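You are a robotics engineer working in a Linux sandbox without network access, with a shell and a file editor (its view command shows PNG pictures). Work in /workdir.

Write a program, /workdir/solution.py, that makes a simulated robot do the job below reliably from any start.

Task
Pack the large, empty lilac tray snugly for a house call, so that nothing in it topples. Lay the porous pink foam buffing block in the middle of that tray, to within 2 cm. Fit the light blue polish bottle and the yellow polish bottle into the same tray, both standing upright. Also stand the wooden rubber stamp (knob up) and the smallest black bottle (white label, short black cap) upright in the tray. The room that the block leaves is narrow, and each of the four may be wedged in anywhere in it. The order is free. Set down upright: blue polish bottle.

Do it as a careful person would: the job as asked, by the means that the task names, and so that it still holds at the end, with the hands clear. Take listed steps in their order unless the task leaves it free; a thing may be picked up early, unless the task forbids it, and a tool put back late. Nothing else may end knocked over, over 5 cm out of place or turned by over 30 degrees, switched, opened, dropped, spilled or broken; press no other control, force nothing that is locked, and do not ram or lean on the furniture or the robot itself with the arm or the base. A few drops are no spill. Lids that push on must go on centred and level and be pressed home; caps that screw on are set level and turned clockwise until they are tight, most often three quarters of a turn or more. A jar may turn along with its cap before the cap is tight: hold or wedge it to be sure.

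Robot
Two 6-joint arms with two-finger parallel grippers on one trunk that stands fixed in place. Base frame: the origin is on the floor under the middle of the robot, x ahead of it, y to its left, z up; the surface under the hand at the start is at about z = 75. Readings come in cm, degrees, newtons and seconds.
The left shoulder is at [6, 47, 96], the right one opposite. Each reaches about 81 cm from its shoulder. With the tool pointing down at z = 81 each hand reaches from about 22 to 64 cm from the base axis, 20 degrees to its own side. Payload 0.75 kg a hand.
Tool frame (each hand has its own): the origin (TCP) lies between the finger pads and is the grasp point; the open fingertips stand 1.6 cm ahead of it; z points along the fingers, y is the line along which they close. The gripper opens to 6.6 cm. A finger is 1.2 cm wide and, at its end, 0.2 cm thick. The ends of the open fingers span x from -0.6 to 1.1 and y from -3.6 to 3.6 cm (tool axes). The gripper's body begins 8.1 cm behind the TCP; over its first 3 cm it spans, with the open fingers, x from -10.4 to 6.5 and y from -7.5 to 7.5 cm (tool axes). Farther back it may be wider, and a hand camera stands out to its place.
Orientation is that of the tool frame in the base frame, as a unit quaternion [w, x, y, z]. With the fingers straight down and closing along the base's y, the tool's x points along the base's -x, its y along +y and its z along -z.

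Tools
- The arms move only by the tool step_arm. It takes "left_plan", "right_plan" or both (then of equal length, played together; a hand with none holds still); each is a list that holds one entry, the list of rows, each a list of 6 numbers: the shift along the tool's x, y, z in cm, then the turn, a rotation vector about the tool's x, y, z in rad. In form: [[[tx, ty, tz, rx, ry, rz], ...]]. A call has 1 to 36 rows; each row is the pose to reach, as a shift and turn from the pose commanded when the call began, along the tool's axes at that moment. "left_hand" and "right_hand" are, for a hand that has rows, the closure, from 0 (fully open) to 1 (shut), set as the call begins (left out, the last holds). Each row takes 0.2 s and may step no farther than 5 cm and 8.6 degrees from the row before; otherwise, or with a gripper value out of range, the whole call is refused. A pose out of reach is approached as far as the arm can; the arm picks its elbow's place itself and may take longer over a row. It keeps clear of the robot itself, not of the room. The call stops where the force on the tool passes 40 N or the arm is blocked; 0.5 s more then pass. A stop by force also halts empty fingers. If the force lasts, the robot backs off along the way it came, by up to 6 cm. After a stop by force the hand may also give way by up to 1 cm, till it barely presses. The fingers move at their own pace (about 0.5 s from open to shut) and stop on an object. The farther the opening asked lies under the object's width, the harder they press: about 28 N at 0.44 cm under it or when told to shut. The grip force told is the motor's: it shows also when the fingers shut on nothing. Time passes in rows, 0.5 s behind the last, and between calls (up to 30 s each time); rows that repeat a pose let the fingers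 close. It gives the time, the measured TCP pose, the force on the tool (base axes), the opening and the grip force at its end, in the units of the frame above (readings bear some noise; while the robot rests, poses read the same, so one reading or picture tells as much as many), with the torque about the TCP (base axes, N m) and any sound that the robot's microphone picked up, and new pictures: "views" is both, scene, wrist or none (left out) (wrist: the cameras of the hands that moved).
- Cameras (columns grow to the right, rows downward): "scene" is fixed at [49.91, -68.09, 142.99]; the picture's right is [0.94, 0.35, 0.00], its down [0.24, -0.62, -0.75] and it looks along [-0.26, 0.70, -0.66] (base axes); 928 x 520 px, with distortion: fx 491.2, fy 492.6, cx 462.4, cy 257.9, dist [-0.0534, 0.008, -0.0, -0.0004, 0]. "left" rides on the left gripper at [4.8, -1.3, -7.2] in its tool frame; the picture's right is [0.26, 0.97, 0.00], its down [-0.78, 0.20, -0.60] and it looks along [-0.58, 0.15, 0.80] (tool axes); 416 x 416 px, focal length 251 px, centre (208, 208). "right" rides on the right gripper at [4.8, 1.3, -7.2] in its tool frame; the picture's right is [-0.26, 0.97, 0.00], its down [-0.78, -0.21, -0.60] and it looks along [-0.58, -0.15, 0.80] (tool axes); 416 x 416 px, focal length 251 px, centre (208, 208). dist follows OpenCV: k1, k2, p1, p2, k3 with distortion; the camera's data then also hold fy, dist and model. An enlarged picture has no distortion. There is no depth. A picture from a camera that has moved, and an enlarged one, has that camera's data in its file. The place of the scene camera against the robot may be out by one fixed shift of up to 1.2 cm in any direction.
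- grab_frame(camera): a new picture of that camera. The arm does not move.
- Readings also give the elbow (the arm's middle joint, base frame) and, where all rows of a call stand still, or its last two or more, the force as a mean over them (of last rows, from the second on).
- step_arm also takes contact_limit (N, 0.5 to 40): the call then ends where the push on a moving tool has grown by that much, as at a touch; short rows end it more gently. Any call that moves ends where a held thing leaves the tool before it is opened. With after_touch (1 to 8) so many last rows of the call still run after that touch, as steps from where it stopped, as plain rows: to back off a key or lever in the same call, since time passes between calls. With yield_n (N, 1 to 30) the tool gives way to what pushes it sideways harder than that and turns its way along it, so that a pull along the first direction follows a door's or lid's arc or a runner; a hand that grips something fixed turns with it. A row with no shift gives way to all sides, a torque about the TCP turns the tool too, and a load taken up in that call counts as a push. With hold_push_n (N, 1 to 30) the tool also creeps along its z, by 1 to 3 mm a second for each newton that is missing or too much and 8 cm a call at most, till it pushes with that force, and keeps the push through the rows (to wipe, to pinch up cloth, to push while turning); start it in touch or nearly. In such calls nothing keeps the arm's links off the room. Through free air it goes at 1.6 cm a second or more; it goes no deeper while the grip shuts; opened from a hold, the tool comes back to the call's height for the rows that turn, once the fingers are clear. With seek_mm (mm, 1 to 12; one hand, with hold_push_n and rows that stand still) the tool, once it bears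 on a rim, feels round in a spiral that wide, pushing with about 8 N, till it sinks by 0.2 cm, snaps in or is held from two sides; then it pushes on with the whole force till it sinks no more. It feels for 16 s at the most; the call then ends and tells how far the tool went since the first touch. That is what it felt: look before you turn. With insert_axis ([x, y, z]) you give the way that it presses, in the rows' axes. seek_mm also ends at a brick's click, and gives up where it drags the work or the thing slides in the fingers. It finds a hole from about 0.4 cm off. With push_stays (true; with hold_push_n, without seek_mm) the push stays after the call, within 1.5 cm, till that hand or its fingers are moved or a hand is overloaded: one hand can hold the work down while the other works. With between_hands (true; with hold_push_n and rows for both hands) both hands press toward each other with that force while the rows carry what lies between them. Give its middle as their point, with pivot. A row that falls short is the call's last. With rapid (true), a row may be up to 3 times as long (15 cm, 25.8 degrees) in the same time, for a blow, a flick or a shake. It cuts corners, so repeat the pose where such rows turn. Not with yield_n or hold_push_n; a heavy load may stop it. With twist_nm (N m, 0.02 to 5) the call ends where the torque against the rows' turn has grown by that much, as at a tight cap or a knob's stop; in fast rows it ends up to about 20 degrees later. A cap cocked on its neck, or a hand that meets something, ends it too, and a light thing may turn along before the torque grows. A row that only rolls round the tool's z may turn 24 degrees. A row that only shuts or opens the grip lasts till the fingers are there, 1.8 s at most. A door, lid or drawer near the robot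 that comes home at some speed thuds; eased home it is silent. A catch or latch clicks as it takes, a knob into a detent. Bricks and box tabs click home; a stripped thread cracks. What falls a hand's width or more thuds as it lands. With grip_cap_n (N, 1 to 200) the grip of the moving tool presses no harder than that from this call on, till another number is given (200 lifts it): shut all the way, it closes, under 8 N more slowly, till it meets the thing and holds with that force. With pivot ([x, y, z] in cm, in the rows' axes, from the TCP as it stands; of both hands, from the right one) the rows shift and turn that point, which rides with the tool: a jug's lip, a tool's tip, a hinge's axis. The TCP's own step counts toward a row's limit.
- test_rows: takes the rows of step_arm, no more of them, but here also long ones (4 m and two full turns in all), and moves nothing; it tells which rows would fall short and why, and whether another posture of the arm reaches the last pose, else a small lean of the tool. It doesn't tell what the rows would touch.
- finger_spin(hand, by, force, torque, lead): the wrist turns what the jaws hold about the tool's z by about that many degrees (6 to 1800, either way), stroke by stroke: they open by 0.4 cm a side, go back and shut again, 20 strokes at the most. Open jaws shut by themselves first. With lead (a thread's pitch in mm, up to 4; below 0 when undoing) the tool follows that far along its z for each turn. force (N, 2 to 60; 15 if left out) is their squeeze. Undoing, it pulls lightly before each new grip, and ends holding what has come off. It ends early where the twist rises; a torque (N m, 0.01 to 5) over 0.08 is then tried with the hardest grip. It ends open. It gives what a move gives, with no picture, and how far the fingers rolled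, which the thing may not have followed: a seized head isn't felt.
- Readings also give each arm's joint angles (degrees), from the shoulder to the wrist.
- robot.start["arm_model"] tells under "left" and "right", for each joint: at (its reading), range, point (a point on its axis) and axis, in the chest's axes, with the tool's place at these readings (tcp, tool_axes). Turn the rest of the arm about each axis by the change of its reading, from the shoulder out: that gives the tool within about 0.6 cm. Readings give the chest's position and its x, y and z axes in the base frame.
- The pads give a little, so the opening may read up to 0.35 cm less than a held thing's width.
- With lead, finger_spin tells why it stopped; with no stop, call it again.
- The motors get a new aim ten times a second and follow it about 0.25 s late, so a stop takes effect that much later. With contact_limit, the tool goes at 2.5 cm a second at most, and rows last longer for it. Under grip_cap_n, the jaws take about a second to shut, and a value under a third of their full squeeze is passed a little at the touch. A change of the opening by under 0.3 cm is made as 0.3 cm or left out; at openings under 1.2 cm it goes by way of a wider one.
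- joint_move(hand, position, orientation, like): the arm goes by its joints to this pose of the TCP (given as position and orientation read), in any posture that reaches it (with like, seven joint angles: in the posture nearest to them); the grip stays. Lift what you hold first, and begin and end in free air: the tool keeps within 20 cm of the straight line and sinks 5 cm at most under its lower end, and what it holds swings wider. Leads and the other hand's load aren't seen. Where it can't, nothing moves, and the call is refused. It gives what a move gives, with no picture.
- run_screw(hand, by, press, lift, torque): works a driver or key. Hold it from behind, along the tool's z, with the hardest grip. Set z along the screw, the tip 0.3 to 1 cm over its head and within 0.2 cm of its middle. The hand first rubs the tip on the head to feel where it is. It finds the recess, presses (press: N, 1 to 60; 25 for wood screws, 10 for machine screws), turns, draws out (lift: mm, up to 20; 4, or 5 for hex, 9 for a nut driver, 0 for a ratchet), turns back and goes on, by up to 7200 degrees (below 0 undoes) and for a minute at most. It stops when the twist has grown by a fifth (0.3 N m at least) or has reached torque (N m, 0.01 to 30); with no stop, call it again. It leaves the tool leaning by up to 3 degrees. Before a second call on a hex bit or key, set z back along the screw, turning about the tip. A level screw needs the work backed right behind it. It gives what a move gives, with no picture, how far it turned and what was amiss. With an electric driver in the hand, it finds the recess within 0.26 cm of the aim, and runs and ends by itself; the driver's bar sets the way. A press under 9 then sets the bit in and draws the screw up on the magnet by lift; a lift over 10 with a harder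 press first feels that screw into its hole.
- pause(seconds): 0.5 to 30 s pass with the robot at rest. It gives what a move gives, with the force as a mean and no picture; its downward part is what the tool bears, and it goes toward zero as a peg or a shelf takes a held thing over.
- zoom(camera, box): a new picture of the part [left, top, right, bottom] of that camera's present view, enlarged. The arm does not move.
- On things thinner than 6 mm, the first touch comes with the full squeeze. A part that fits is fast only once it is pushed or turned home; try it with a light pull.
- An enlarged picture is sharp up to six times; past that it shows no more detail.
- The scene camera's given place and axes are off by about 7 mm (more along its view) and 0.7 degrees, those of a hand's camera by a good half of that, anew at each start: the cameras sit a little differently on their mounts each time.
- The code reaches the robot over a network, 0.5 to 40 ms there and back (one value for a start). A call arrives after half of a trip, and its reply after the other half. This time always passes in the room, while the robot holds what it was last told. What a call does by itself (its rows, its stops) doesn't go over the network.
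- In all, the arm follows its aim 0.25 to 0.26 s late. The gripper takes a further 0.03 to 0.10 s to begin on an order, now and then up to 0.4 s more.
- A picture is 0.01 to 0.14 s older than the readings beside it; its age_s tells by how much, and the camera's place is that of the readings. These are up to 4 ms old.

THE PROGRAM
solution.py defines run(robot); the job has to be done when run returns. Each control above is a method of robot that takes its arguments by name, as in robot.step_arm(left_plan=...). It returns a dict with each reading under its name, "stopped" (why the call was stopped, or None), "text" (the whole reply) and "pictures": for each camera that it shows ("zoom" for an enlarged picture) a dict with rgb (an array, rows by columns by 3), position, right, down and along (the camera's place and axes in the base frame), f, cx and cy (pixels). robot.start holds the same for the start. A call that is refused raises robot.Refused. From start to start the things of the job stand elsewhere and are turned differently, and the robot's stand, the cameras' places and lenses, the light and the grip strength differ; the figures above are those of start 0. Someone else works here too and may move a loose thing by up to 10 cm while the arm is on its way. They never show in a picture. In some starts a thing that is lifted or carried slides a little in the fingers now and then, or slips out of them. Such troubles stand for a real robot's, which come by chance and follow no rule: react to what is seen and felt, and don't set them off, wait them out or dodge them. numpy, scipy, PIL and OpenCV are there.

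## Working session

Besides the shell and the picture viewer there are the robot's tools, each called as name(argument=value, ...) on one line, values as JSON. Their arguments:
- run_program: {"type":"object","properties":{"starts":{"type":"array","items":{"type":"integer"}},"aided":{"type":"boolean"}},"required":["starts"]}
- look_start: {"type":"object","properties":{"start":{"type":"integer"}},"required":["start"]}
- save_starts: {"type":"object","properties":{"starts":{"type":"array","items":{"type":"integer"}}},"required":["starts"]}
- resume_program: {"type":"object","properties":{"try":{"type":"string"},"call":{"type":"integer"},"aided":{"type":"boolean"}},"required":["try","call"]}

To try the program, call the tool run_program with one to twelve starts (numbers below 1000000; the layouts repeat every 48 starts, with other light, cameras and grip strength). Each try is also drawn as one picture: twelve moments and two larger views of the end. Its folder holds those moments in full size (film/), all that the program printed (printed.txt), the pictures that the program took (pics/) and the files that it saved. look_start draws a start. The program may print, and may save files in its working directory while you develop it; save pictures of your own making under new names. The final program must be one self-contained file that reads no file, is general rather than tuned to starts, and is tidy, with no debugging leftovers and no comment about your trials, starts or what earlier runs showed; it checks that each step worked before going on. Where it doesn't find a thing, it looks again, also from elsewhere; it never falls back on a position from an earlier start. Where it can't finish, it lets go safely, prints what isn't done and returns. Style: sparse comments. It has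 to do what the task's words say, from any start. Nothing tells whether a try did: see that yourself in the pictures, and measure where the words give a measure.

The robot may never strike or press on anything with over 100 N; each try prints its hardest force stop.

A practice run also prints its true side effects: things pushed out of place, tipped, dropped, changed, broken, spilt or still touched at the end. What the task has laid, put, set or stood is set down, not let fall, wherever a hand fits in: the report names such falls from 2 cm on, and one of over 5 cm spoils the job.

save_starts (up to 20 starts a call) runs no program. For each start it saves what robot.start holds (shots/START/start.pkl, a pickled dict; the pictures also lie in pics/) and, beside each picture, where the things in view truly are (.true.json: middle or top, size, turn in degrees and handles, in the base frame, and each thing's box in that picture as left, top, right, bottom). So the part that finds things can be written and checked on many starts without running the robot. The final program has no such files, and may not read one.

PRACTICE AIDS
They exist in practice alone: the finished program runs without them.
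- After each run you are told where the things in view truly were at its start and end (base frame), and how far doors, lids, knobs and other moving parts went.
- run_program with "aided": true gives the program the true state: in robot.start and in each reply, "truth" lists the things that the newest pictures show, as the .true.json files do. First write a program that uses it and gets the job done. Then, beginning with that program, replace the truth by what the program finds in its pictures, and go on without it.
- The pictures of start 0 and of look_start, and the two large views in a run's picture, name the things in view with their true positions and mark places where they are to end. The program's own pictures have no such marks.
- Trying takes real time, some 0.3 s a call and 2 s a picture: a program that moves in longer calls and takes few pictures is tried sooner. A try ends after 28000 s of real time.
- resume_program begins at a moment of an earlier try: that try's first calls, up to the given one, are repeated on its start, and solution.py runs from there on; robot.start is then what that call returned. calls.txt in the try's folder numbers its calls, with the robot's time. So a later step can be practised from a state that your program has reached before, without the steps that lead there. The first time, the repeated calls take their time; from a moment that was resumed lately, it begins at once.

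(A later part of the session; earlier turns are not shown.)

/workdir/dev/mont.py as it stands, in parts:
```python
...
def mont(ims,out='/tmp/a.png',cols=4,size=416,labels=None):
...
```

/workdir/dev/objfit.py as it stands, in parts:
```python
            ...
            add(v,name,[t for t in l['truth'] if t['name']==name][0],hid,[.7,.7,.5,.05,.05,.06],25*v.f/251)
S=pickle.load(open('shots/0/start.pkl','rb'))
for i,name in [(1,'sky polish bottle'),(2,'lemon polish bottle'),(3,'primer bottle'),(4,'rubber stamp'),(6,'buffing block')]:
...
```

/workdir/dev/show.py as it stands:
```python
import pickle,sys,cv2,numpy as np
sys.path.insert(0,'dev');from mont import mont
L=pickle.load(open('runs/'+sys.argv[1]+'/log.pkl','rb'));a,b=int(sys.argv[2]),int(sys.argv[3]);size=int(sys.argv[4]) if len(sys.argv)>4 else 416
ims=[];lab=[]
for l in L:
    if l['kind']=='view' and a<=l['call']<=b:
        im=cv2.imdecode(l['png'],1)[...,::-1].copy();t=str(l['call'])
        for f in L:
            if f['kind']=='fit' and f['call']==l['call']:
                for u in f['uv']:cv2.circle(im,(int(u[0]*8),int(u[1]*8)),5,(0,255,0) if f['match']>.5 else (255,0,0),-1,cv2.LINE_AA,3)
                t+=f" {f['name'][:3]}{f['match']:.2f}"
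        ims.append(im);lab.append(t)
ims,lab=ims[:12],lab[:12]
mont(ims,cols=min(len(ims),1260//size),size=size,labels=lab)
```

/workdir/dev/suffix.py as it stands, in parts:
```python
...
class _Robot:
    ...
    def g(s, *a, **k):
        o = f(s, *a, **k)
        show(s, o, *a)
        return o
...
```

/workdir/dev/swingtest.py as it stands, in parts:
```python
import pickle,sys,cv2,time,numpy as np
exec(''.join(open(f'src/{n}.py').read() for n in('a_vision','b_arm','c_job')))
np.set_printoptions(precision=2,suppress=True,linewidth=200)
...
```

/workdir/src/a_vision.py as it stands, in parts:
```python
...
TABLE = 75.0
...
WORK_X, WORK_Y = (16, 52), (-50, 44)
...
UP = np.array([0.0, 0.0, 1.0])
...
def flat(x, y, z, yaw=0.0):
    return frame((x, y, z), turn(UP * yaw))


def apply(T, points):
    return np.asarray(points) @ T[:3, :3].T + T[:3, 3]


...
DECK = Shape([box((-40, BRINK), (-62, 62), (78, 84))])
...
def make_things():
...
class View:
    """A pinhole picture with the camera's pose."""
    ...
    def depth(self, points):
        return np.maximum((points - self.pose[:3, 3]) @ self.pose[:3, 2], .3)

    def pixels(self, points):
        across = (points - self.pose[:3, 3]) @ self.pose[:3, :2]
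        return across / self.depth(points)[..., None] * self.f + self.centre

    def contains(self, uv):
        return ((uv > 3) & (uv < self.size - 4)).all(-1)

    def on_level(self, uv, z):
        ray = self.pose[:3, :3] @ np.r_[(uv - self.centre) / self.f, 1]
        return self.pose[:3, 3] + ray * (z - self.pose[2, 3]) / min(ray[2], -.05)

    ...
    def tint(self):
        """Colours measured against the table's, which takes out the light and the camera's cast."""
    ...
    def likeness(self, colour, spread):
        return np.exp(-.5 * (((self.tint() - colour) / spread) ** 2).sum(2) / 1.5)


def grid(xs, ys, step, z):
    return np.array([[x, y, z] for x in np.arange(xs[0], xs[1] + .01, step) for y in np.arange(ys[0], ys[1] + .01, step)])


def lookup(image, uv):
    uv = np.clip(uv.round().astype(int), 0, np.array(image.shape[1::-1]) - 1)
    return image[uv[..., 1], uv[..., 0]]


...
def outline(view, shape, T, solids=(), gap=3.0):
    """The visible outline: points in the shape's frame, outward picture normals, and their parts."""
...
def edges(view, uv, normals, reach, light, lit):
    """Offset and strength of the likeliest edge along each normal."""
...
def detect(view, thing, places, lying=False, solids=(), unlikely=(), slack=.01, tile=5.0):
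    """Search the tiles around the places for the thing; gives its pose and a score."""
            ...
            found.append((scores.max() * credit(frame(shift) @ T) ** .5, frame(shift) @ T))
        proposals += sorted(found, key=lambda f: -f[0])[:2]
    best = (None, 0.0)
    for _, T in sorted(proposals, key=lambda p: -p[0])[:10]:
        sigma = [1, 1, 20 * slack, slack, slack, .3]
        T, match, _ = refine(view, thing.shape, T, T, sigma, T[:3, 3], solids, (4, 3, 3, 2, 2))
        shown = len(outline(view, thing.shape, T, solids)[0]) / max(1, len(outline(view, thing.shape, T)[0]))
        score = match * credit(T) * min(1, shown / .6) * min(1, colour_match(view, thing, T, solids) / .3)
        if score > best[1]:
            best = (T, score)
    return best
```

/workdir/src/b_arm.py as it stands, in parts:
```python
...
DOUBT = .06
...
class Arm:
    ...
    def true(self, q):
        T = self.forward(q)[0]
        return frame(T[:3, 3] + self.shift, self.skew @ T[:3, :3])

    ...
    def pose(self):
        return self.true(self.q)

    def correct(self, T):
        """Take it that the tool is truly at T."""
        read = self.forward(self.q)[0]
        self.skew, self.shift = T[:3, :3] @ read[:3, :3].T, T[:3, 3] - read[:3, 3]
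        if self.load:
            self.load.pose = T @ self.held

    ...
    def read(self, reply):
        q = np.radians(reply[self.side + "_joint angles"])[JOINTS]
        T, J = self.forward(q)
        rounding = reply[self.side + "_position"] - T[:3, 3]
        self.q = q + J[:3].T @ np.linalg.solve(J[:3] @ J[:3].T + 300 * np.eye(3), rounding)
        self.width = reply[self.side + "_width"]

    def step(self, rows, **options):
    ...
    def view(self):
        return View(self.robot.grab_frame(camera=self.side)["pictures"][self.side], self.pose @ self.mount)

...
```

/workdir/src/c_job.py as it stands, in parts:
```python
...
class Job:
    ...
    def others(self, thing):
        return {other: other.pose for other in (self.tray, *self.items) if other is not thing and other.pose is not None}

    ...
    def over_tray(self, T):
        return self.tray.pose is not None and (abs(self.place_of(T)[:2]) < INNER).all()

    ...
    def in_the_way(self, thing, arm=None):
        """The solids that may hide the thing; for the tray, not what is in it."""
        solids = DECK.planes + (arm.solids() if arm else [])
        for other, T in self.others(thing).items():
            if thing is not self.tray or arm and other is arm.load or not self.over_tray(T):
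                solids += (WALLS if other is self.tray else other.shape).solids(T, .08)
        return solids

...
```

```bash
cd /workdir; export OMP_NUM_THREADS=1; head -7 runs/019_start200028/trace.txt; sed -n 33,38p runs/019_start200028/trace.txt | cut -c1-150; sed -n 176,181p runs/019_start200028/trace.txt| cut -c1-150; sed -n 241,268p runs/019_start200028/trace.txt | cut -c1-150; python3 - <<'EOF'
import pickle,cv2,numpy as np
L=pickle.load(open('runs/019_start200028/log.pkl','rb'));out=[]
for c in (0,161):
    l=next(l for l in L if l['kind']=='view' and l['call']==c);im=cv2.imdecode(l['png'],1)
    im=cv2.resize(im,None,fx=2,fy=2,interpolation=cv2.INTER_CUBIC)
    for f in L:
        if f['kind']=='fit' and f['call']==c and f['name']=='stamp':
            for u in f['uv']:cv2.circle(im,(int(u[0]*2),int(u[1]*2)),1,(0,255,0),-1)
    out.append(im[260:860,400:1600])
cv2.imwrite('/tmp/b.png',np.vstack(out))
EOF
python3 dev/show.py 019_start200028 157 169 312
```

```text
[  0     0s]    detect tray  0.73 [30.36 -9.21 74.92]
[  0     0s]    detect buffing block  0.54 [ 24.39 -25.02  75.  ]
[  0     0s]    detect blue bottle  0.82 [32.26 15.15 75.  ]
[  0     0s]    detect yellow bottle  0.71 [ 32.58 -20.15  75.  ]
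[  0     0s]    detect stamp  0.41 [ 33.47 -13.68  74.99]
[  0     0s]    detect black bottle  0.96 [24.42 23.99 75.  ]
[  2    14s]    fit calibrate fingers m=0.97 n=162 d [ 0.22  0.1  -0.15] rot [-0.1  0.2  0.2]
[ 34    76s]    fit sight tray m=0.97 n=140 d [ 0.52 -0.66  0.01] rot [-0.7 -0.8 -0.3]
[ 34    76s]    fit sight yellow bottle m=0.81 n=64 d [-0.74 -0.72  0.06] rot [-0.1  0.2 -0. ]
[ 34    76s]    fit sight stamp m=0.34 n=56 d [-1.4  -1.91 -0.04] rot [-0.1  0.2 -0.4]
[ 34    76s]    fit sight stamp m=0.51 n=37 d [-5.57 -4.41 -1.01] rot [-6.4  2.4 -0.7]
[ 34    76s]    detect stamp  0.43 [ 34.07 -13.86  75.41]
[ 36    82s]   move r [ 30.2  -16.09  87.5 ] miss [-0.07  0.08 -0.06] w 4.68
[125   211s]   move r [ 31.8  -21.58  87.5 ] miss [-0.06  0.03 -0.51] w 6.59
[126   211s]    fit sight yellow bottle m=0.93 n=91 d [0.63 0.48 0.05] rot [-0.5  0.6 -0. ]
[126   211s]    fit sight stamp m=0.45 n=41 d [-1.01  0.48  0.54] rot [ 0.1  0.2 -0.5]
[126   211s]    fit sight stamp m=0.60 n=35 d [-0.98  1.56  0.09] rot [4.8 4.1 4.4]
[126   211s]    detect stamp  0.40 [39.85 -4.31 74.73]
[128   218s]   move r [ 35.49 -18.34  87.5 ] miss [ 0.02 -0.11 -0.12] w 3.91
[156   253s]   move r [ 36.04 -15.86  87.5 ] miss [-0.02 -0.02  0.11] w 6.57
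[157   253s]    fit sight stamp m=0.60 n=44 d [0.85 1.33 0.66] rot [ 0.3  0.6 10.4]
[157   253s]    fit sight stamp m=0.66 n=38 d [0.91 1.86 0.47] rot [-0.6  2.1  0.1]
[157   253s]    detect stamp  0.33 [38.39 -5.57 74.76]
[157   253s]    detect stamp lying 0.45 [38.73 -6.01 76.32]
[158   261s]   move r [ 34.85 -13.47  96.  ] miss [ 0.06 -0.01 -0.09] w 6.57
[159   261s]    detect stamp  0.36 [ 38.57 -10.61  75.32]
[159   261s]    detect stamp lying 0.31 [38.05 -4.43 75.9 ]
[160   268s]   move r [ 27.99 -39.94 103.97] miss [-0.22 -0.14  0.3 ] w 6.57
[161   268s]    detect stamp  0.39 [29.53 28.36 75.  ]
[161   268s]    detect stamp lying 0.52 [40.99 -7.14 76.18]
[161   268s] PLAN stamp right at [40.99 -7.14 76.18] tilt 63 reach/roll [40.32 -2.6 ] spot [32.5  4.  75. ] there [52.04 -1.42]
[162   290s]   move r [ 38.41 -14.99  87.5 ] miss [-0.11  0.36 -0.63] w 6.57
[163   290s]    fit sight stamp m=0.74 n=114 d [-1.69  2.88  0.76] rot [-1.4 -0.8 -0.2]
[163   290s]    fit fit_filled whole m=0.86 n=393 d [ 0.33 -0.17 -0.04] rot [ 0.5  0.2 -0.4]
[163   290s]    fit sight tray m=0.99 d [ 0.33 -0.18 -0.01] rot [ 0.5  0.2 -0.4] doubt 0.060 0.002
[163   290s] PLAN stamp right at [39.3  -4.26 76.94] tilt 110 reach/roll [56.04 -2.81] spot [32.5   0.7  76.18] there [53.16  0.52]
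[164   300s]   move r [37.67 -9.18 87.5 ] miss [-0.06 -0.08 -0.21] w 6.57
[165   300s]    fit sight stamp m=0.64 n=36 d [-0.55 -1.43 -0.08] rot [ 0.8 -0.3  0.7]
[165   300s]    fit sight stamp m=0.82 n=22 d [ 0.91 -0.7   0.04] rot [ -0.1   0.  -14. ]
[165   300s]    fit fit_filled whole m=0.82 n=338 d [-0.45 -0.03 -0.27] rot [-0.6 -1.3  1.2]
[165   300s]    fit sight tray m=0.99 d [-0.45 -0.03 -0.27] rot [-0.6 -1.3  1.1] doubt 0.054 0.004
[167   304s]   move r [37.43 -9.33 87.5 ] miss [-0.13 -0.12 -0.18] w 4.47
[168   306s]   move r [37.43 -9.33 80.83] miss [0.11 0.01 0.1 ] w 4.47
[169   306s]    fit sight stamp m=0.41 n=133 d [-0.1  -0.09 -0.22] rot [-0.8 -1.8  0.3]
[169   306s]    fit sight stamp m=0.49 n=241 d [-1.66 -0.49  2.07] rot [-8.  -4.  -4.8]
[169   306s] TROUBLE the stamp is no longer under the hand {'buf': ([33.4, -6.4, 76.6], 0), 'bla': ([27.0, 27.0, 77.4], 0), 'sta': ([20.5, -34.8, 78.3
[171   311s]   move r [37.54 -9.33 87.5 ] miss [ 0.06 -0.02 -0.13] w 4.47
```

View /tmp/b.png

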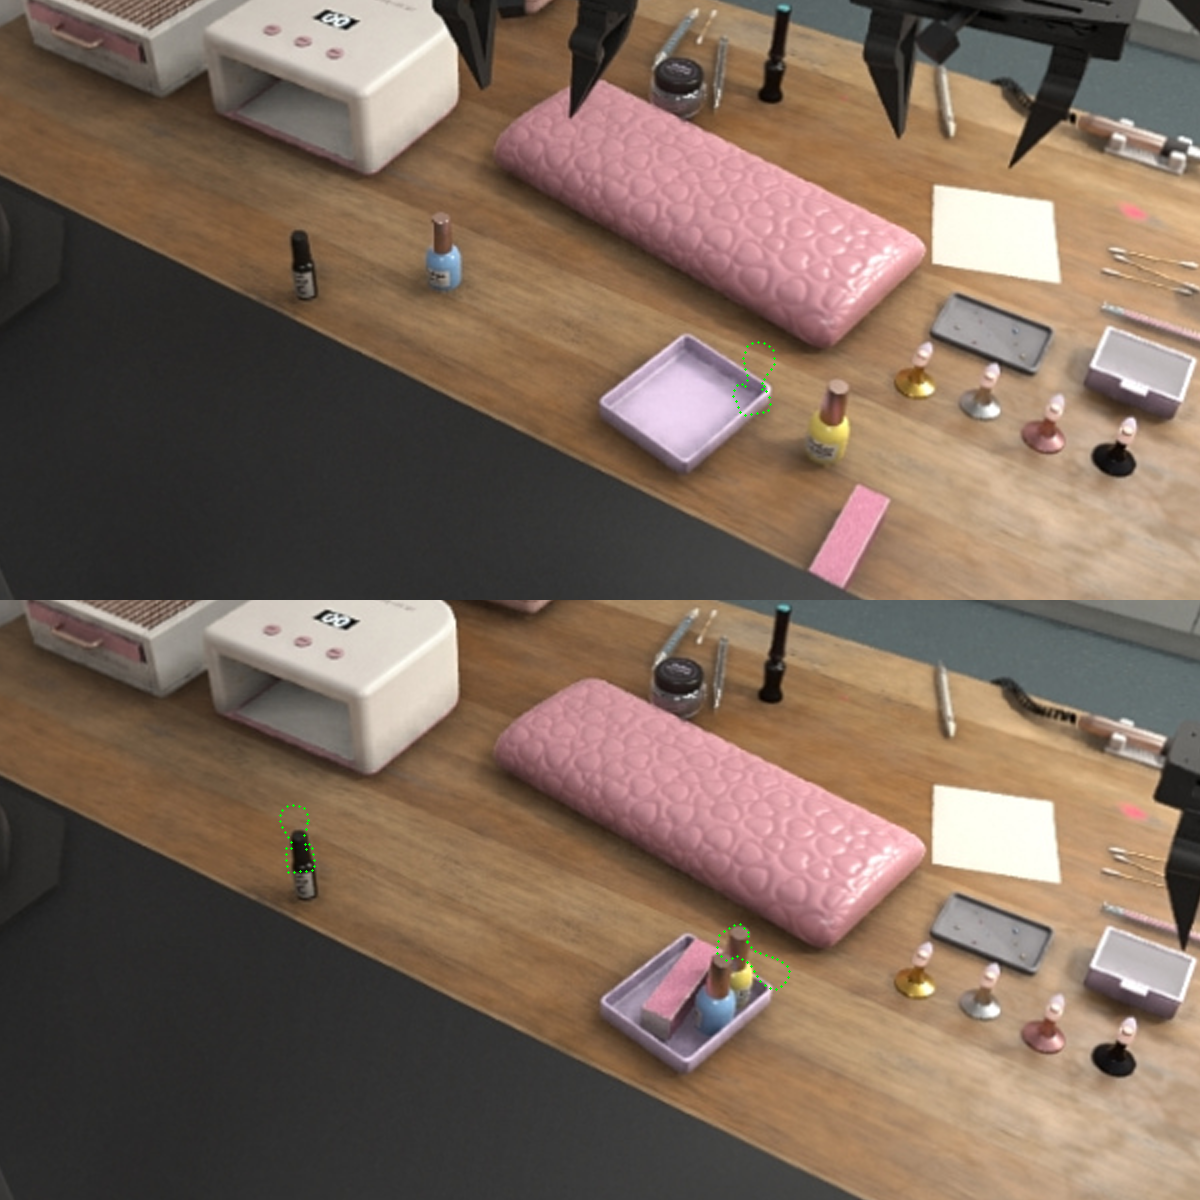

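View /tmp/a.png

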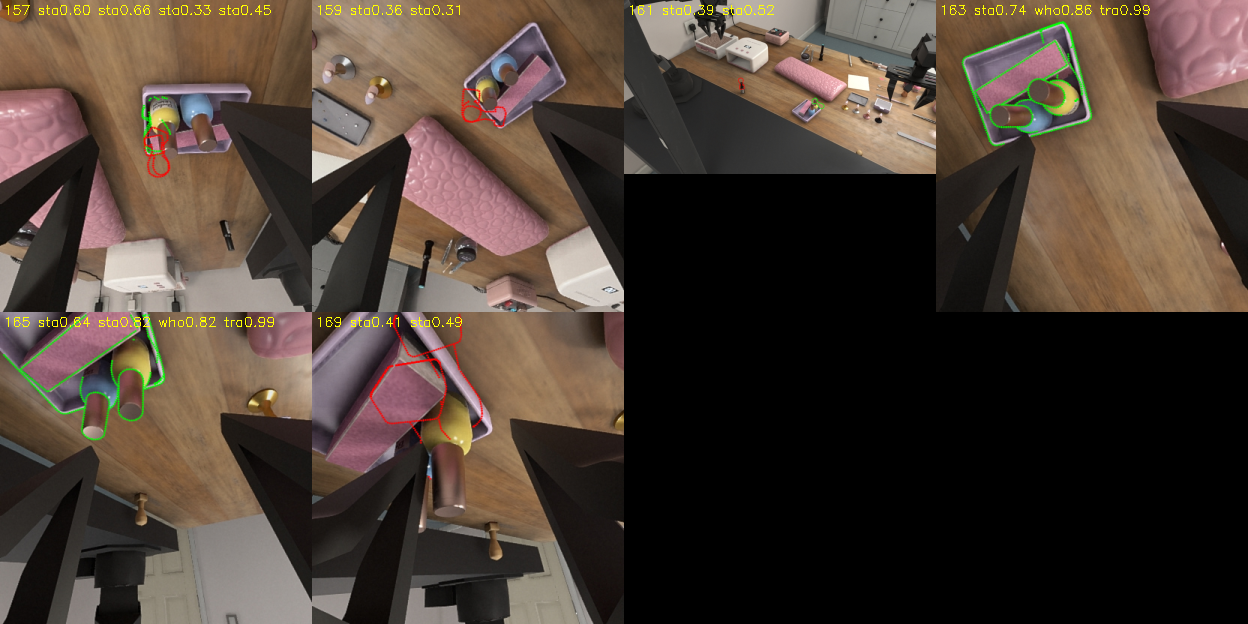

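save_starts(starts=[200028,76,124,172,220,54,102,150,55,103,65,113,48,49,50,51,52,53,56,57])

```text
shots/200028: start.pkl, pics/000_scene.true.json, pics/000_right.true.json, pics/000_left.true.json
shots/76: start.pkl, pics/000_scene.true.json, pics/000_right.true.json, pics/000_left.true.json
shots/124: start.pkl, pics/000_scene.true.json, pics/000_right.true.json, pics/000_left.true.json
shots/172: start.pkl, pics/000_scene.true.json, pics/000_right.true.json, pics/000_left.true.json
shots/220: start.pkl, pics/000_scene.true.json, pics/000_right.true.json, pics/000_left.true.json
shots/54: start.pkl, pics/000_scene.true.json, pics/000_right.true.json, pics/000_left.true.json
shots/102: start.pkl, pics/000_scene.true.json, pics/000_right.true.json, pics/000_left.true.json
shots/150: start.pkl, pics/000_scene.true.json, pics/000_right.true.json, pics/000_left.true.json
shots/55: start.pkl, pics/000_scene.true.json, pics/000_right.true.json, pics/000_left.true.json
shots/103: start.pkl, pics/000_scene.true.json, pics/000_right.true.json, pics/000_left.true.json
shots/65: start.pkl, pics/000_scene.true.json, pics/000_right.true.json, pics/000_left.true.json
shots/113: start.pkl, pics/000_scene.true.json, pics/000_right.true.json, pics/000_left.true.json
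shots/48: start.pkl, pics/000_scene.true.json, pics/000_right.true.json, pics/000_left.true.json
shots/49: start.pkl, pics/000_scene.true.json, pics/000_right.true.json, pics/000_left.true.json
shots/50: start.pkl, pics/000_scene.true.json, pics/000_right.true.json, pics/000_left.true.json
shots/51: start.pkl, pics/000_scene.true.json, pics/000_right.true.json, pics/000_left.true.json
shots/52: start.pkl, pics/000_scene.true.json, pics/000_right.true.json, pics/000_left.true.json
shots/53: start.pkl, pics/000_scene.true.json, pics/000_right.true.json, pics/000_left.true.json
shots/56: start.pkl, pics/000_scene.true.json, pics/000_right.true.json, pics/000_left.true.json
shots/57: start.pkl, pics/000_scene.true.json, pics/000_right.true.json, pics/000_left.true.json
```

```bash
cd /workdir; cat dev/dettest.py; python3 - <<'EOF'
import json,glob
for n in range(32):
    t=json.load(open(glob.glob(f'shots/{n}/pics/*scene*.true.json')[0]))
    t=t['things'] if isinstance(t,dict) and 'things' in t else t
    d={x['name']:x for x in t if 'centre' in x}
    print(n,[d[k]['centre'][:2] if k in d else None for k in('rubber stamp','buffing block')],end='; ')
EOF
```

```text
import sys,pickle,json,time;sys.path.insert(0,'src');sys.path.insert(0,'dev')
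from a_vision import *
from base import quat
np.set_printoptions(precision=2,suppress=True,linewidth=200)
NM=['swab tray','buffing block','sky polish bottle','lemon polish bottle','rubber stamp','primer bottle']
def truth(s):
    o={}
    for t in json.load(open(f'shots/{s}/pics/000_scene.true.json'))['things']:
        if t['name'] in NM:o[t['name']]=(np.array(t.get('centre',t.get('top'))[:2]),t['yaw'])
    return o
if __name__=='__main__':
  for s in range(32):
    d=pickle.load(open(f'shots/{s}/start.pkl','rb'));v=View(d['pictures']['scene']);tr=truth(s);t0=time.time();o=f'{s:2d}'
    for th,n in zip(make_things(),NM):
        T,sc=detect(v,th,grid(WORK_X,WORK_Y,5,TABLE))
        e=norm(T[:2,3]-tr[n][0]) if T is not None else 99
        o+=f' |{sc:.2f} {e:4.1f}'+('!' if e>2.5 else ' ')
    for h in():
        tool=frame(d[h+'_position'],Rotation.from_matrix(quat(d[h+'_orientation'])).as_matrix());p=d['pictures'][h]
        T,q=fit(View(p,inv(tool)@camera_pose(p)),finger_tips(d[h+'_width']),np.eye(4),[.4,.4,.45,.006,.006,.006],tries=30,enough=.9)
        o+=f' {T[:3,3]} {q:.2f}'
    print(o,round(time.time()-t0,1))
0 [[31.4, -41.0], [32.1, -11.0]]; 1 [[41.8, -31.9], [29.5, -1.4]]; 2 [[29.8, -20.7], [26.8, -4.1]]; 3 [[27.2, -23.4], [33.2, -15.3]]; 4 [[39.5, -36.7], [31.6, -7.0]]; 5 [[38.1, -25.4], [34.5, -7.5]]; 6 [[34.8, -38.9], [39.0, -22.8]]; 7 [[25.0, -21.9], [31.4, -14.1]]; 8 [[26.5, -32.9], [35.7, -27.3]]; 9 [[41.4, -36.1], [32.1, -22.9]]; 10 [[22.1, -29.6], [35.3, -7.3]]; 11 [[33.8, -28.5], [26.2, -12.4]]; 12 [[20.5, -34.8], [26.7, -23.1]]; 13 [[30.8, -30.2], [24.2, -11.8]]; 14 [[39.1, -27.9], [40.0, -12.6]]; 15 [[43.5, -29.6], [28.5, -16.0]]; 16 [[32.3, -28.2], [38.1, -17.5]]; 17 [[39.4, -37.5], [25.6, -23.8]]; 18 [[31.3, -27.9], [39.7, -9.8]]; 19 [[45.1, -24.1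], [34.1, -18.9]]; 20 [[38.9, -30.4], [31.8, -7.6]]; 21 [[34.1, -37.7], [31.8, -9.7]]; 22 [[22.2, -28.3], [29.1, -12.7]]; 23 [[38.3, -19.0], [36.0, -3.0]]; 24 [[35.2, -16.7], [27.7, -19.9]]; 25 [[22.8, -31.4], [27.4, -26.0]]; 26 [[34.4, -22.2], [33.0, -11.1]]; 27 [[32.3, -29.6], [33.4, -11.6]]; 28 [[43.7, -32.7], [34.2, -7.5]]; 29 [[42.4, -30.2], [32.8, -20.3]]; 30 [[36.3, -32.2], [30.0, -11.4]]; 31 [[33.5, -34.4], [42.6, -17.6]]; 
```

save_starts(starts=[60,108,156,204,252,58,106,154,70,118,166,73,121,169,61,109,59,62,63,64])

```text
shots/60: start.pkl, pics/000_scene.true.json, pics/000_right.true.json, pics/000_left.true.json
shots/108: start.pkl, pics/000_scene.true.json, pics/000_right.true.json, pics/000_left.true.json
shots/156: start.pkl, pics/000_scene.true.json, pics/000_right.true.json, pics/000_left.true.json
shots/204: start.pkl, pics/000_scene.true.json, pics/000_right.true.json, pics/000_left.true.json
shots/252: start.pkl, pics/000_scene.true.json, pics/000_right.true.json, pics/000_left.true.json
shots/58: start.pkl, pics/000_scene.true.json, pics/000_right.true.json, pics/000_left.true.json
shots/106: start.pkl, pics/000_scene.true.json, pics/000_right.true.json, pics/000_left.true.json
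shots/154: start.pkl, pics/000_scene.true.json, pics/000_right.true.json, pics/000_left.true.json
shots/70: start.pkl, pics/000_scene.true.json, pics/000_right.true.json, pics/000_left.true.json
shots/118: start.pkl, pics/000_scene.true.json, pics/000_right.true.json, pics/000_left.true.json
shots/166: start.pkl, pics/000_scene.true.json, pics/000_right.true.json, pics/000_left.true.json
shots/73: start.pkl, pics/000_scene.true.json, pics/000_right.true.json, pics/000_left.true.json
shots/121: start.pkl, pics/000_scene.true.json, pics/000_right.true.json, pics/000_left.true.json
shots/169: start.pkl, pics/000_scene.true.json, pics/000_right.true.json, pics/000_left.true.json
shots/61: start.pkl, pics/000_scene.true.json, pics/000_right.true.json, pics/000_left.true.json
shots/109: start.pkl, pics/000_scene.true.json, pics/000_right.true.json, pics/000_left.true.json
shots/59: start.pkl, pics/000_scene.true.json, pics/000_right.true.json, pics/000_left.true.json
shots/62: start.pkl, pics/000_scene.true.json, pics/000_right.true.json, pics/000_left.true.json
shots/63: start.pkl, pics/000_scene.true.json, pics/000_right.true.json, pics/000_left.true.json
shots/64: start.pkl, pics/000_scene.true.json, pics/000_right.true.json, pics/000_left.true.json
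```

```bash
cd /workdir; export OMP_NUM_THREADS=1; cat > dev/cands.py <<'EOF'
"""collect detect candidates (true and ghosts) with features -> /tmp/cands.pkl"""
import pickle,sys,glob,json,os,cv2,numpy as np
from multiprocessing import Pool
src=''.join(open(f'src/{n}.py').read() for n in('a_vision','b_arm','c_job'))
for a,b in eval(os.environ.get('SUB','[]')):
    assert a in src,a;src=src.replace(a,b)
src=src.replace("        if score > best[1]:\n            best = (T, score)","        ALL.append((T,match,shown,score))\n        if score > best[1]:\n            best = (T, score)")
ALL=[];exec(src);cv2.setNumThreads(1)
NM=['swab tray','buffing block','sky polish bottle','lemon polish bottle','rubber stamp','primer bottle']
def feats(view,th,T,solids):
    X,n,part=outline(view,th.shape,T,solids);uv=view.pixels(apply(T,X))
    if len(X)<5:return None
    off,st=edges(view,uv,n,2,th.shape.light,np.zeros(len(X),bool));m=np.exp(-.5*(off/.8)**2)*np.clip((st-1)/3,0,1)
    like=view.likeness(th.colour,th.spread);d=view.f/view.depth(T[:3,3])
    return dict(part=part,m=m,st=st,inside=lookup(like,uv-.35*d*n),tint=lookup(view.tint(),uv-.35*d*n),X=X)
def scene(s):
    d=pickle.load(open(f'shots/{s}/start.pkl','rb'));v=View(d['pictures']['scene']);out=[]
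    tr={t['name']:np.array(t.get('centre',t.get('top'))[:2]) for t in json.load(open(f'shots/{s}/pics/000_scene.true.json'))['things'] if t['name'] in NM}
    shift=np.zeros(2)
    for th,n in zip(make_things(),NM):
        for ghost in (0,1) if n in tr else (1,):
            ALL.clear();P=grid(WORK_X,WORK_Y,5,TABLE)
            if ghost and n in tr:P=P[norm(P[:,:2]-tr[n]-shift,axis=1)>(9 if th.half[0]>3 else 7)]
            T,sc=detect(v,th,P,False,DECK.planes)
            if n==NM[0] and not ghost:shift=T[:2,3]-tr[n]
            for T,match,shown,score in ALL:
                e=norm(T[:2,3]-shift-tr[n]) if n in tr else 99
                out.append(dict(s=s,name=th.name,ghost=ghost,e=e,match=match,shown=shown,score=score,p=T[:3,3],shift=norm(shift),**(feats(v,th,T,DECK.planes) or {})))
    return out
if __name__=='__main__':
    S=sorted(int(os.path.basename(p)) for p in glob.glob('shots/*') if os.path.basename(p).isdigit())
    pickle.dump(sum(Pool(2).map(scene,S,1),[]),open('/tmp/cands.pkl','wb'))
EOF
ls shots | wc -l; timeout 570 python3 dev/cands.py; ls -la /tmp/cands.pkl
```

```text
72ls: cannot access '/tmp/cands.pkl': No such file or directory
```

```bash
cd /workdir; export OMP_NUM_THREADS=1; pkill -f cands.py; time python3 dev/cands.py; ls -la /tmp/cands.pkl
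```

```text
Still running in the background as job /tmp/bash_jobs.1000/efd67948cee8 (pid 7275).
```

```bash
cd /workdir; export OMP_NUM_THREADS=1; cat > /tmp/an.py <<'EOF'
import pickle,numpy as np
np.set_printoptions(precision=2,suppress=True,linewidth=200)
C=[c for c in pickle.load(open('/tmp/cands.pkl','rb')) if 'm' in c]
S=sorted({c['s'] for c in C});print(len(S),'shift',np.percentile([c['shift'] for c in C],[50,90,100]))
def rep(name,f,label):
    tr=[max([f(c) for c in C if c['s']==s and c['name']==name and c['e']<2],default=0) for s in S]
    gh=[max([f(c) for c in C if c['s']==s and c['name']==name and c['e']>3.5],default=0) for s in S]
    tr,gh=np.array(tr),np.array(gh)
    print(name[:6],label,'true',np.sort(tr)[:9],np.median(tr).round(2),'ghost',np.sort(gh)[-5:],np.median(gh).round(2),'wrong',[s for s,a,b in zip(S,tr,gh) if b>=a])
for n in ['tray','buffing block','blue bottle','yellow bottle','stamp','black bottle']:rep(n,lambda c:c['score'],'score')
def parts(c,v):return np.array([v[c['part']==k].mean() for k in range(3) if (c['part']==k).sum()>=5] or [0])
sh=lambda c:min(1,c['shown']/.6)
rep('stamp',lambda c:sh(c)*(c['m']*np.minimum(1,c['inside']/.3)).mean(),'joint.3')
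rep('stamp',lambda c:sh(c)*(c['m']*np.minimum(1,c['inside']/.1)).mean(),'joint.1')
rep('stamp',lambda c:sh(c)*parts(c,c['m']).min(),'minpart')
rep('stamp',lambda c:sh(c)*parts(c,c['m']*np.minimum(1,c['inside']/.2)).min(),'minjoint')
rep('stamp',lambda c:sh(c)*c['match']*min(1,parts(c,c['inside']).min()/.3),'mincolour')
rep('stamp',lambda c:sh(c)*c['match']*min(1,parts(c,c['inside']).min()/.4),'mincolour.4')
rep('stamp',lambda c:sh(c)*c['match']*np.minimum(1,c['inside']/.1).mean()**2,'share')
T=[max([c for c in C if c['s']==s and c['name']=='stamp' and c['e']<2],key=lambda c:c['score'],default=None) for s in S];T=[c for c in T if c]
for k in range(3):
    t=np.concatenate([c['tint'][c['part']==k] for c in T]);print(k,np.percentile(t,[5,50,95],axis=0).T.ravel(),np.percentile([c['m'][c['part']==k].mean() for c in T if (c['part']==k).any()],[5,50]))
EOF
python3 /tmp/an.py
```

```text
72 shift [1.17 2.23 3.37]
tray score true [0.56 0.6  0.63 0.65 0.67 0.68 0.71 0.73 0.73] 0.94 ghost [0.51 0.52 0.56 0.59 0.59] 0.24 wrong []
buffin score true [0.47 0.54 0.58 0.66 0.69 0.71 0.71 0.72 0.72] 0.82 ghost [0.49 0.51 0.52 0.56 0.7 ] 0.33 wrong []
blue b score true [0.77 0.78 0.78 0.79 0.79 0.8  0.8  0.82 0.82] 0.88 ghost [0.35 0.36 0.36 0.37 0.37] 0.25 wrong []
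yellow score true [0.62 0.71 0.76 0.79 0.8  0.8  0.8  0.81 0.81] 0.88 ghost [0.28 0.29 0.31 0.32 0.33] 0.15 wrong []
stamp score true [0.   0.   0.   0.   0.   0.   0.4  0.41 0.44] 0.68 ghost [0.54 0.55 0.55 0.55 0.59] 0.43 wrong [5, 54, 63, 73, 76, 113, 121, 150, 200028]
black  score true [0.47 0.49 0.57 0.58 0.6  0.66 0.67 0.68 0.72] 0.84 ghost [0.52 0.53 0.55 0.63 0.64] 0.34 wrong [106]
stamp joint.3 true [0.   0.   0.   0.   0.   0.   0.33 0.34 0.35] 0.59 ghost [0.43 0.43 0.43 0.46 0.47] 0.33 wrong [54, 63, 73, 76, 113, 121, 200028]
stamp joint.1 true [0.   0.   0.   0.   0.   0.   0.36 0.38 0.39] 0.63 ghost [0.46 0.47 0.47 0.49 0.51] 0.35 wrong [54, 63, 73, 76, 113, 121, 200028]
stamp minpart true [0.   0.   0.   0.   0.   0.   0.28 0.29 0.29] 0.54 ghost [0.49 0.49 0.5  0.5  0.51] 0.37 wrong [6, 53, 54, 63, 65, 73, 76, 113, 121, 150, 172, 252, 200028]
stamp minjoint true [0.   0.   0.   0.   0.   0.   0.09 0.22 0.26] 0.51 ghost [0.41 0.41 0.44 0.46 0.47] 0.26 wrong [11, 54, 63, 73, 76, 113, 121, 172, 200028]
stamp mincolour true [0.   0.   0.   0.   0.   0.   0.25 0.4  0.41] 0.66 ghost [0.49 0.5  0.53 0.54 0.55] 0.39 wrong [5, 11, 54, 63, 73, 76, 121, 200028]
stamp mincolour.4 true [0.   0.   0.   0.   0.   0.   0.19 0.34 0.39] 0.62 ghost [0.47 0.49 0.5  0.54 0.55] 0.36 wrong [5, 11, 31, 54, 63, 73, 76, 121, 200028]
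stamp share true [0.   0.   0.   0.   0.   0.   0.35 0.35 0.38] 0.61 ghost [0.43 0.44 0.45 0.45 0.52] 0.33 wrong [54, 63, 73, 76, 113, 121, 200028]
0 [-0.06  0.    0.12 -0.18 -0.06  0.02 -0.77 -0.02  0.37] [0.37 0.59]
1 [ 0.02  0.07  0.16 -0.24 -0.16 -0.09 -0.59 -0.21  0.17] [0.35 0.61]
2 [-0.09 -0.02  0.11 -0.17 -0.04  0.03 -0.36  0.27  0.54] [0.3  0.85]
```

```bash
cd /workdir; export OMP_NUM_THREADS=1; cat > /tmp/v.py <<'EOF'
import pickle,json,sys,cv2,numpy as np
sys.path.insert(0,'dev');from mont import mont
ims=[];lab=[]
for s in [5,54,63,73,76,113,121,150,200028,60,11,172]:
    d=pickle.load(open(f'shots/{s}/start.pkl','rb'));im=np.array(d['pictures']['scene']['rgb'])
    t=[t for t in json.load(open(f'shots/{s}/pics/000_scene.true.json'))['things'] if t['name']=='rubber stamp']
    if not t:print(s,'none');continue
    b=t[0]['box'];x,y=int((b[0]+b[2])/2),int((b[1]+b[3])/2);im=cv2.copyMakeBorder(im,60,60,60,60,0)
    ims.append(im[y:y+120,x:x+120].copy());lab.append(f"{s} {t[0]['centre'][:2]}")
mont(ims,cols=4,size=300,labels=lab)
EOF
python3 /tmp/v.py
```

```text
(no output)
```

View /tmp/a.png

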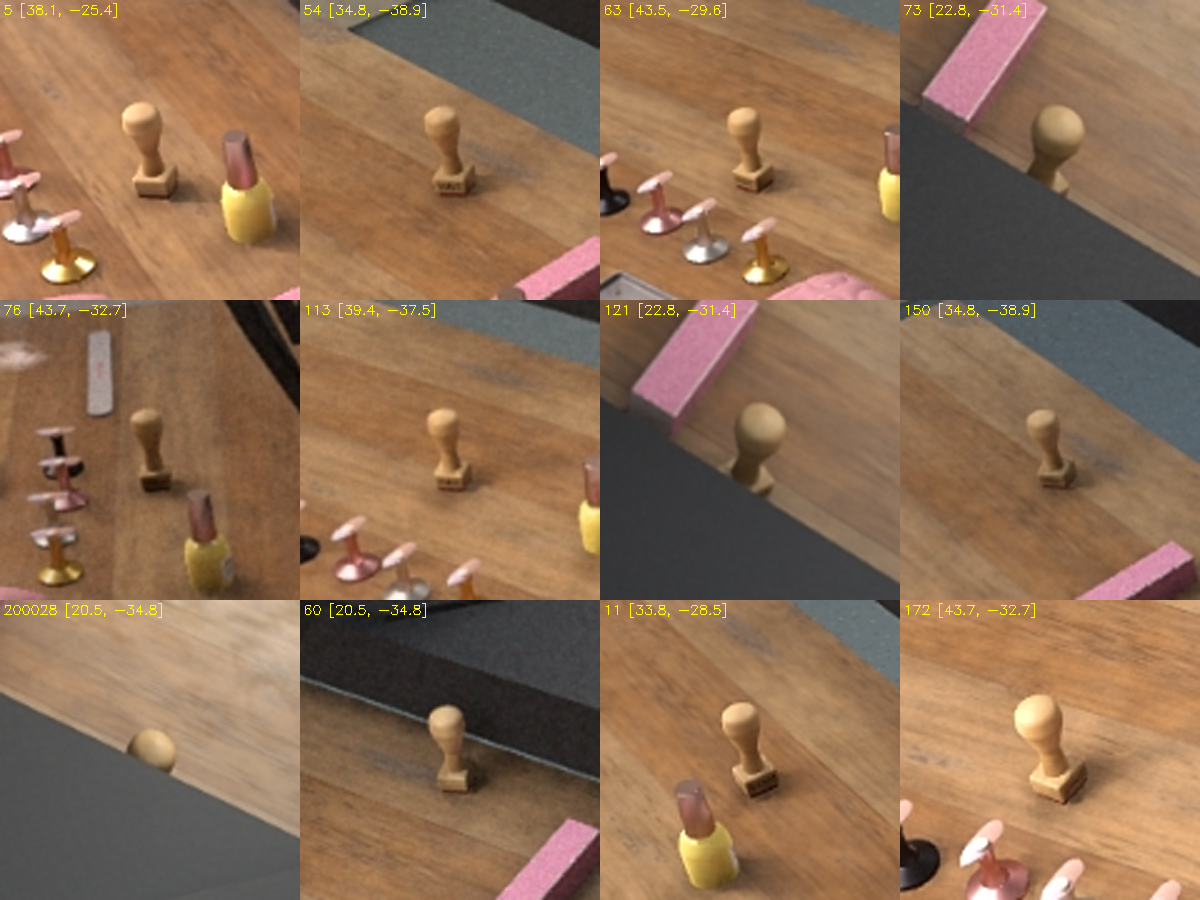

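```bash
cd /workdir; export OMP_NUM_THREADS=1; cat > dev/hcands.py <<'EOF'
"""detect in logged hand views: true and ghost scores -> /tmp/hc.pkl"""
import pickle,sys,glob,json,os,cv2,numpy as np
from multiprocessing import Pool
src=''.join(open(f'src/{n}.py').read() for n in('a_vision','b_arm','c_job'))
for a,b in eval(os.environ.get('SUB','[]')):
    assert a in src,a;src=src.replace(a,b)
exec(src);cv2.setNumThreads(1)
WHO=eval(os.environ.get('WHO','[3]'));LY=int(os.environ.get('LY',0))
def one(d):
    class R:start=pickle.load(open('shots/0/start.pkl','rb'))
    L=pickle.load(open(d+'/log.pkl','rb'));job=Job(R);out=[];step=None;F={}
    for l in L:
        if l['kind']=='fit':F.setdefault(l['call'],[]).append(l)
    for l in L:
        if l['kind']=='move':side=l['side']
        if l['kind']=='step':step=l['r']
        if l['kind']!='view' or l['call']<12 or l['f']>300 or step[side+'_width']<6 or l['pose'][2,3]<92:continue
        tr=l['truth'];f=[f for f in F.get(l['call'],[]) if f['by']=='sight' and f['match']>.75 and f['name'] in tr and tr[f['name']]['tilt']<5]
        if not f or len(tr)<6:continue
        f=f[0];off=f['T'][:3,3]-np.r_[tr[f['name']]['centre'][:2],TABLE]
        view=View(dict(rgb=cv2.imdecode(l['png'],1)[...,::-1].copy(),f=l['f'],cx=l['centre'][0]+.5,cy=l['centre'][1]+.5),l['pose'])
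        arm=job.arms[side=='right'];arm.read(step);arm.correct(l['pose']@inv(arm.mount));arm.doubt=DOUBT
        around=view.on_level(view.centre-[0,50],TABLE)
        for k in WHO:
            th=job.items[k]
            for t in(job.tray,*job.items):t.pose=flat(*tr[t.name]['centre'][:2]+off[:2],TABLE,np.radians(tr[t.name]['yaw']))
            p=th.pose[:3,3];P=grid((-10,10),(-10,10),5,TABLE)+around*[1,1,0]
            if tr[th.name]['tilt']>5 or job.over_tray(th.pose):continue
            solids=job.in_the_way(th,arm);un=[T[:3,3] for o,T in job.others(th).items() if o is not job.tray]
            vis=len(outline(view,th.shape,th.pose,solids)[0])/max(1,len(outline(view,th.shape,th.pose)[0]))*view.contains(view.pixels(apply(th.pose,th.shape.points))).mean()
            if abs(p-around)[:2].max()<11 and vis>.8:
                T,s=detect(view,th,P,False,solids,un,DOUBT);out.append((d[5:],l['call'],k,'true',s,99 if T is None else norm(T[:2,3]-p[:2]),norm(p-view.pose[:3,3])))
            if norm(p-around)>22:
                T,s=detect(view,th,P,bool(LY),solids,un,DOUBT);out.append((d[5:],l['call'],k,'ghost',s,0,0))
    return out
if __name__=='__main__':
    np.set_printoptions(precision=2,suppress=True,linewidth=200)
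    R=sum(Pool(2).map(one,sorted(sum([glob.glob('runs/'+a+'*') for a in sys.argv[1].split(',')],[])),1),[])
    for k in WHO:
        t=[r for r in R if r[2]==k and r[3]=='true'];g=np.sort([r[4] for r in R if r[2]==k and r[3]=='ghost'])
        ok=np.sort([r[4] for r in t if r[5]<2.5])
        print(k,'true',len(ok),ok[:10],np.median(ok).round(2),'missed',[(r[0],r[1],round(r[4],2),round(r[6])) for r in t if r[5]>=2.5],'\n  ghost',len(g),g[-8:],np.median(g).round(2))
EOF
time WHO=[3,4] timeout 570 python3 dev/hcands.py 015,018,019
```

```text
3 true 25 [0.6  0.61 0.61 0.68 0.7  0.72 0.73 0.74 0.75 0.76] 0.77 missed [('015_start20', 139, np.float64(0.46), 21), ('015_start21', 146, np.float64(0.49), 21), ('018_start26', 84, np.float64(0.55), 19), ('019_start200028', 185, np.float64(0.34), 24), ('019_start210003', 16, np.float64(0.44), 21), ('019_start230023', 16, np.float64(0.7), 21)] 
  ghost 120 [0.46 0.46 0.46 0.47 0.5  0.51 0.55 0.6 ] 0.34
4 true 20 [0.53 0.53 0.63 0.75 0.81 0.83 0.84 0.84 0.85 0.86] 0.86 missed [('015_start18', 225, np.float64(0.64), 21), ('015_start21', 181, np.float64(0.64), 22), ('018_start11', 121, np.float64(0.91), 35), ('018_start28', 181, np.float64(0.6), 22), ('019_start230023', 215, np.float64(0.57), 21)] 
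  ghost 146 [0.62 0.62 0.62 0.62 0.64 0.64 0.66 0.69] 0.29
real	1m43.971s
user	3m19.481s
sys	0m2.066s
```

```bash
cd /workdir; export OMP_NUM_THREADS=1; python3 - <<'EOF'
s=open('dev/hcands.py').read()
s=s.replace("""out.append((d[5:],l['call'],k,'true',s,99 if T is None else norm(T[:2,3]-p[:2]),norm(p-view.pose[:3,3])))""",
"""e=99 if T is None else norm(view.pixels(apply(T,UP*3))-view.pixels(p+UP*3))*view.depth(p)/view.f;out.append((d[5:],l['call'],k,'true',s,e,norm(p-view.pose[:3,3]),pic(view,th,T,solids)))""")
s=s.replace("'ghost',s,0,0))","'ghost',s,0,0,pic(view,th,T,solids)))")
s=s.replace("def one(d):","""def pic(view,th,T,solids):
    im=view.rgb.copy()
    for P,c in((th.pose,(0,0,255)),(T,(0,255,0))):
        if P is not None:
            for u in view.pixels(apply(P,outline(view,th.shape,P,solids,gap=5)[0])):cv2.circle(im,(int(u[0]),int(u[1])),1,c,-1)
    return im
def one(d):""")
s=s.replace("round(r[4],2),round(r[6])","round(float(r[4]),2)")
s+="""    sys.path.insert(0,'dev');from mont import mont
    X=sum([[r for r in R if r[2]==k and r[3]=='true' and r[5]>=2.5][:5]+sorted([r for r in R if r[2]==k and r[3]=='ghost'],key=lambda r:-r[4])[:5] for k in WHO],[])[:20]
    mont([r[7] for r in X],cols=5,size=260,labels=[f'{r[0][9:]} {r[1]} {r[3][0]} {r[4]:.2f}' for r in X])
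"""
open('dev/hcands.py','w').write(s)
EOF
WHO=[3,4] timeout 570 python3 dev/hcands.py 015,018,019
```

```text
3 true 25 [0.6  0.61 0.61 0.68 0.7  0.72 0.73 0.74 0.75 0.76] 0.77 missed [('015_start20', 139, 0.46), ('015_start21', 146, 0.49), ('018_start26', 84, 0.55), ('019_start200028', 185, 0.34), ('019_start210003', 16, 0.44), ('019_start230023', 16, 0.7)] 
  ghost 120 [0.46 0.46 0.46 0.47 0.5  0.51 0.55 0.6 ] 0.34
4 true 20 [0.53 0.53 0.63 0.75 0.81 0.83 0.84 0.84 0.85 0.86] 0.86 missed [('015_start18', 225, 0.64), ('015_start21', 181, 0.64), ('018_start11', 121, 0.91), ('018_start28', 181, 0.6), ('019_start230023', 215, 0.57)] 
  ghost 146 [0.62 0.62 0.62 0.62 0.64 0.64 0.66 0.69] 0.29
```

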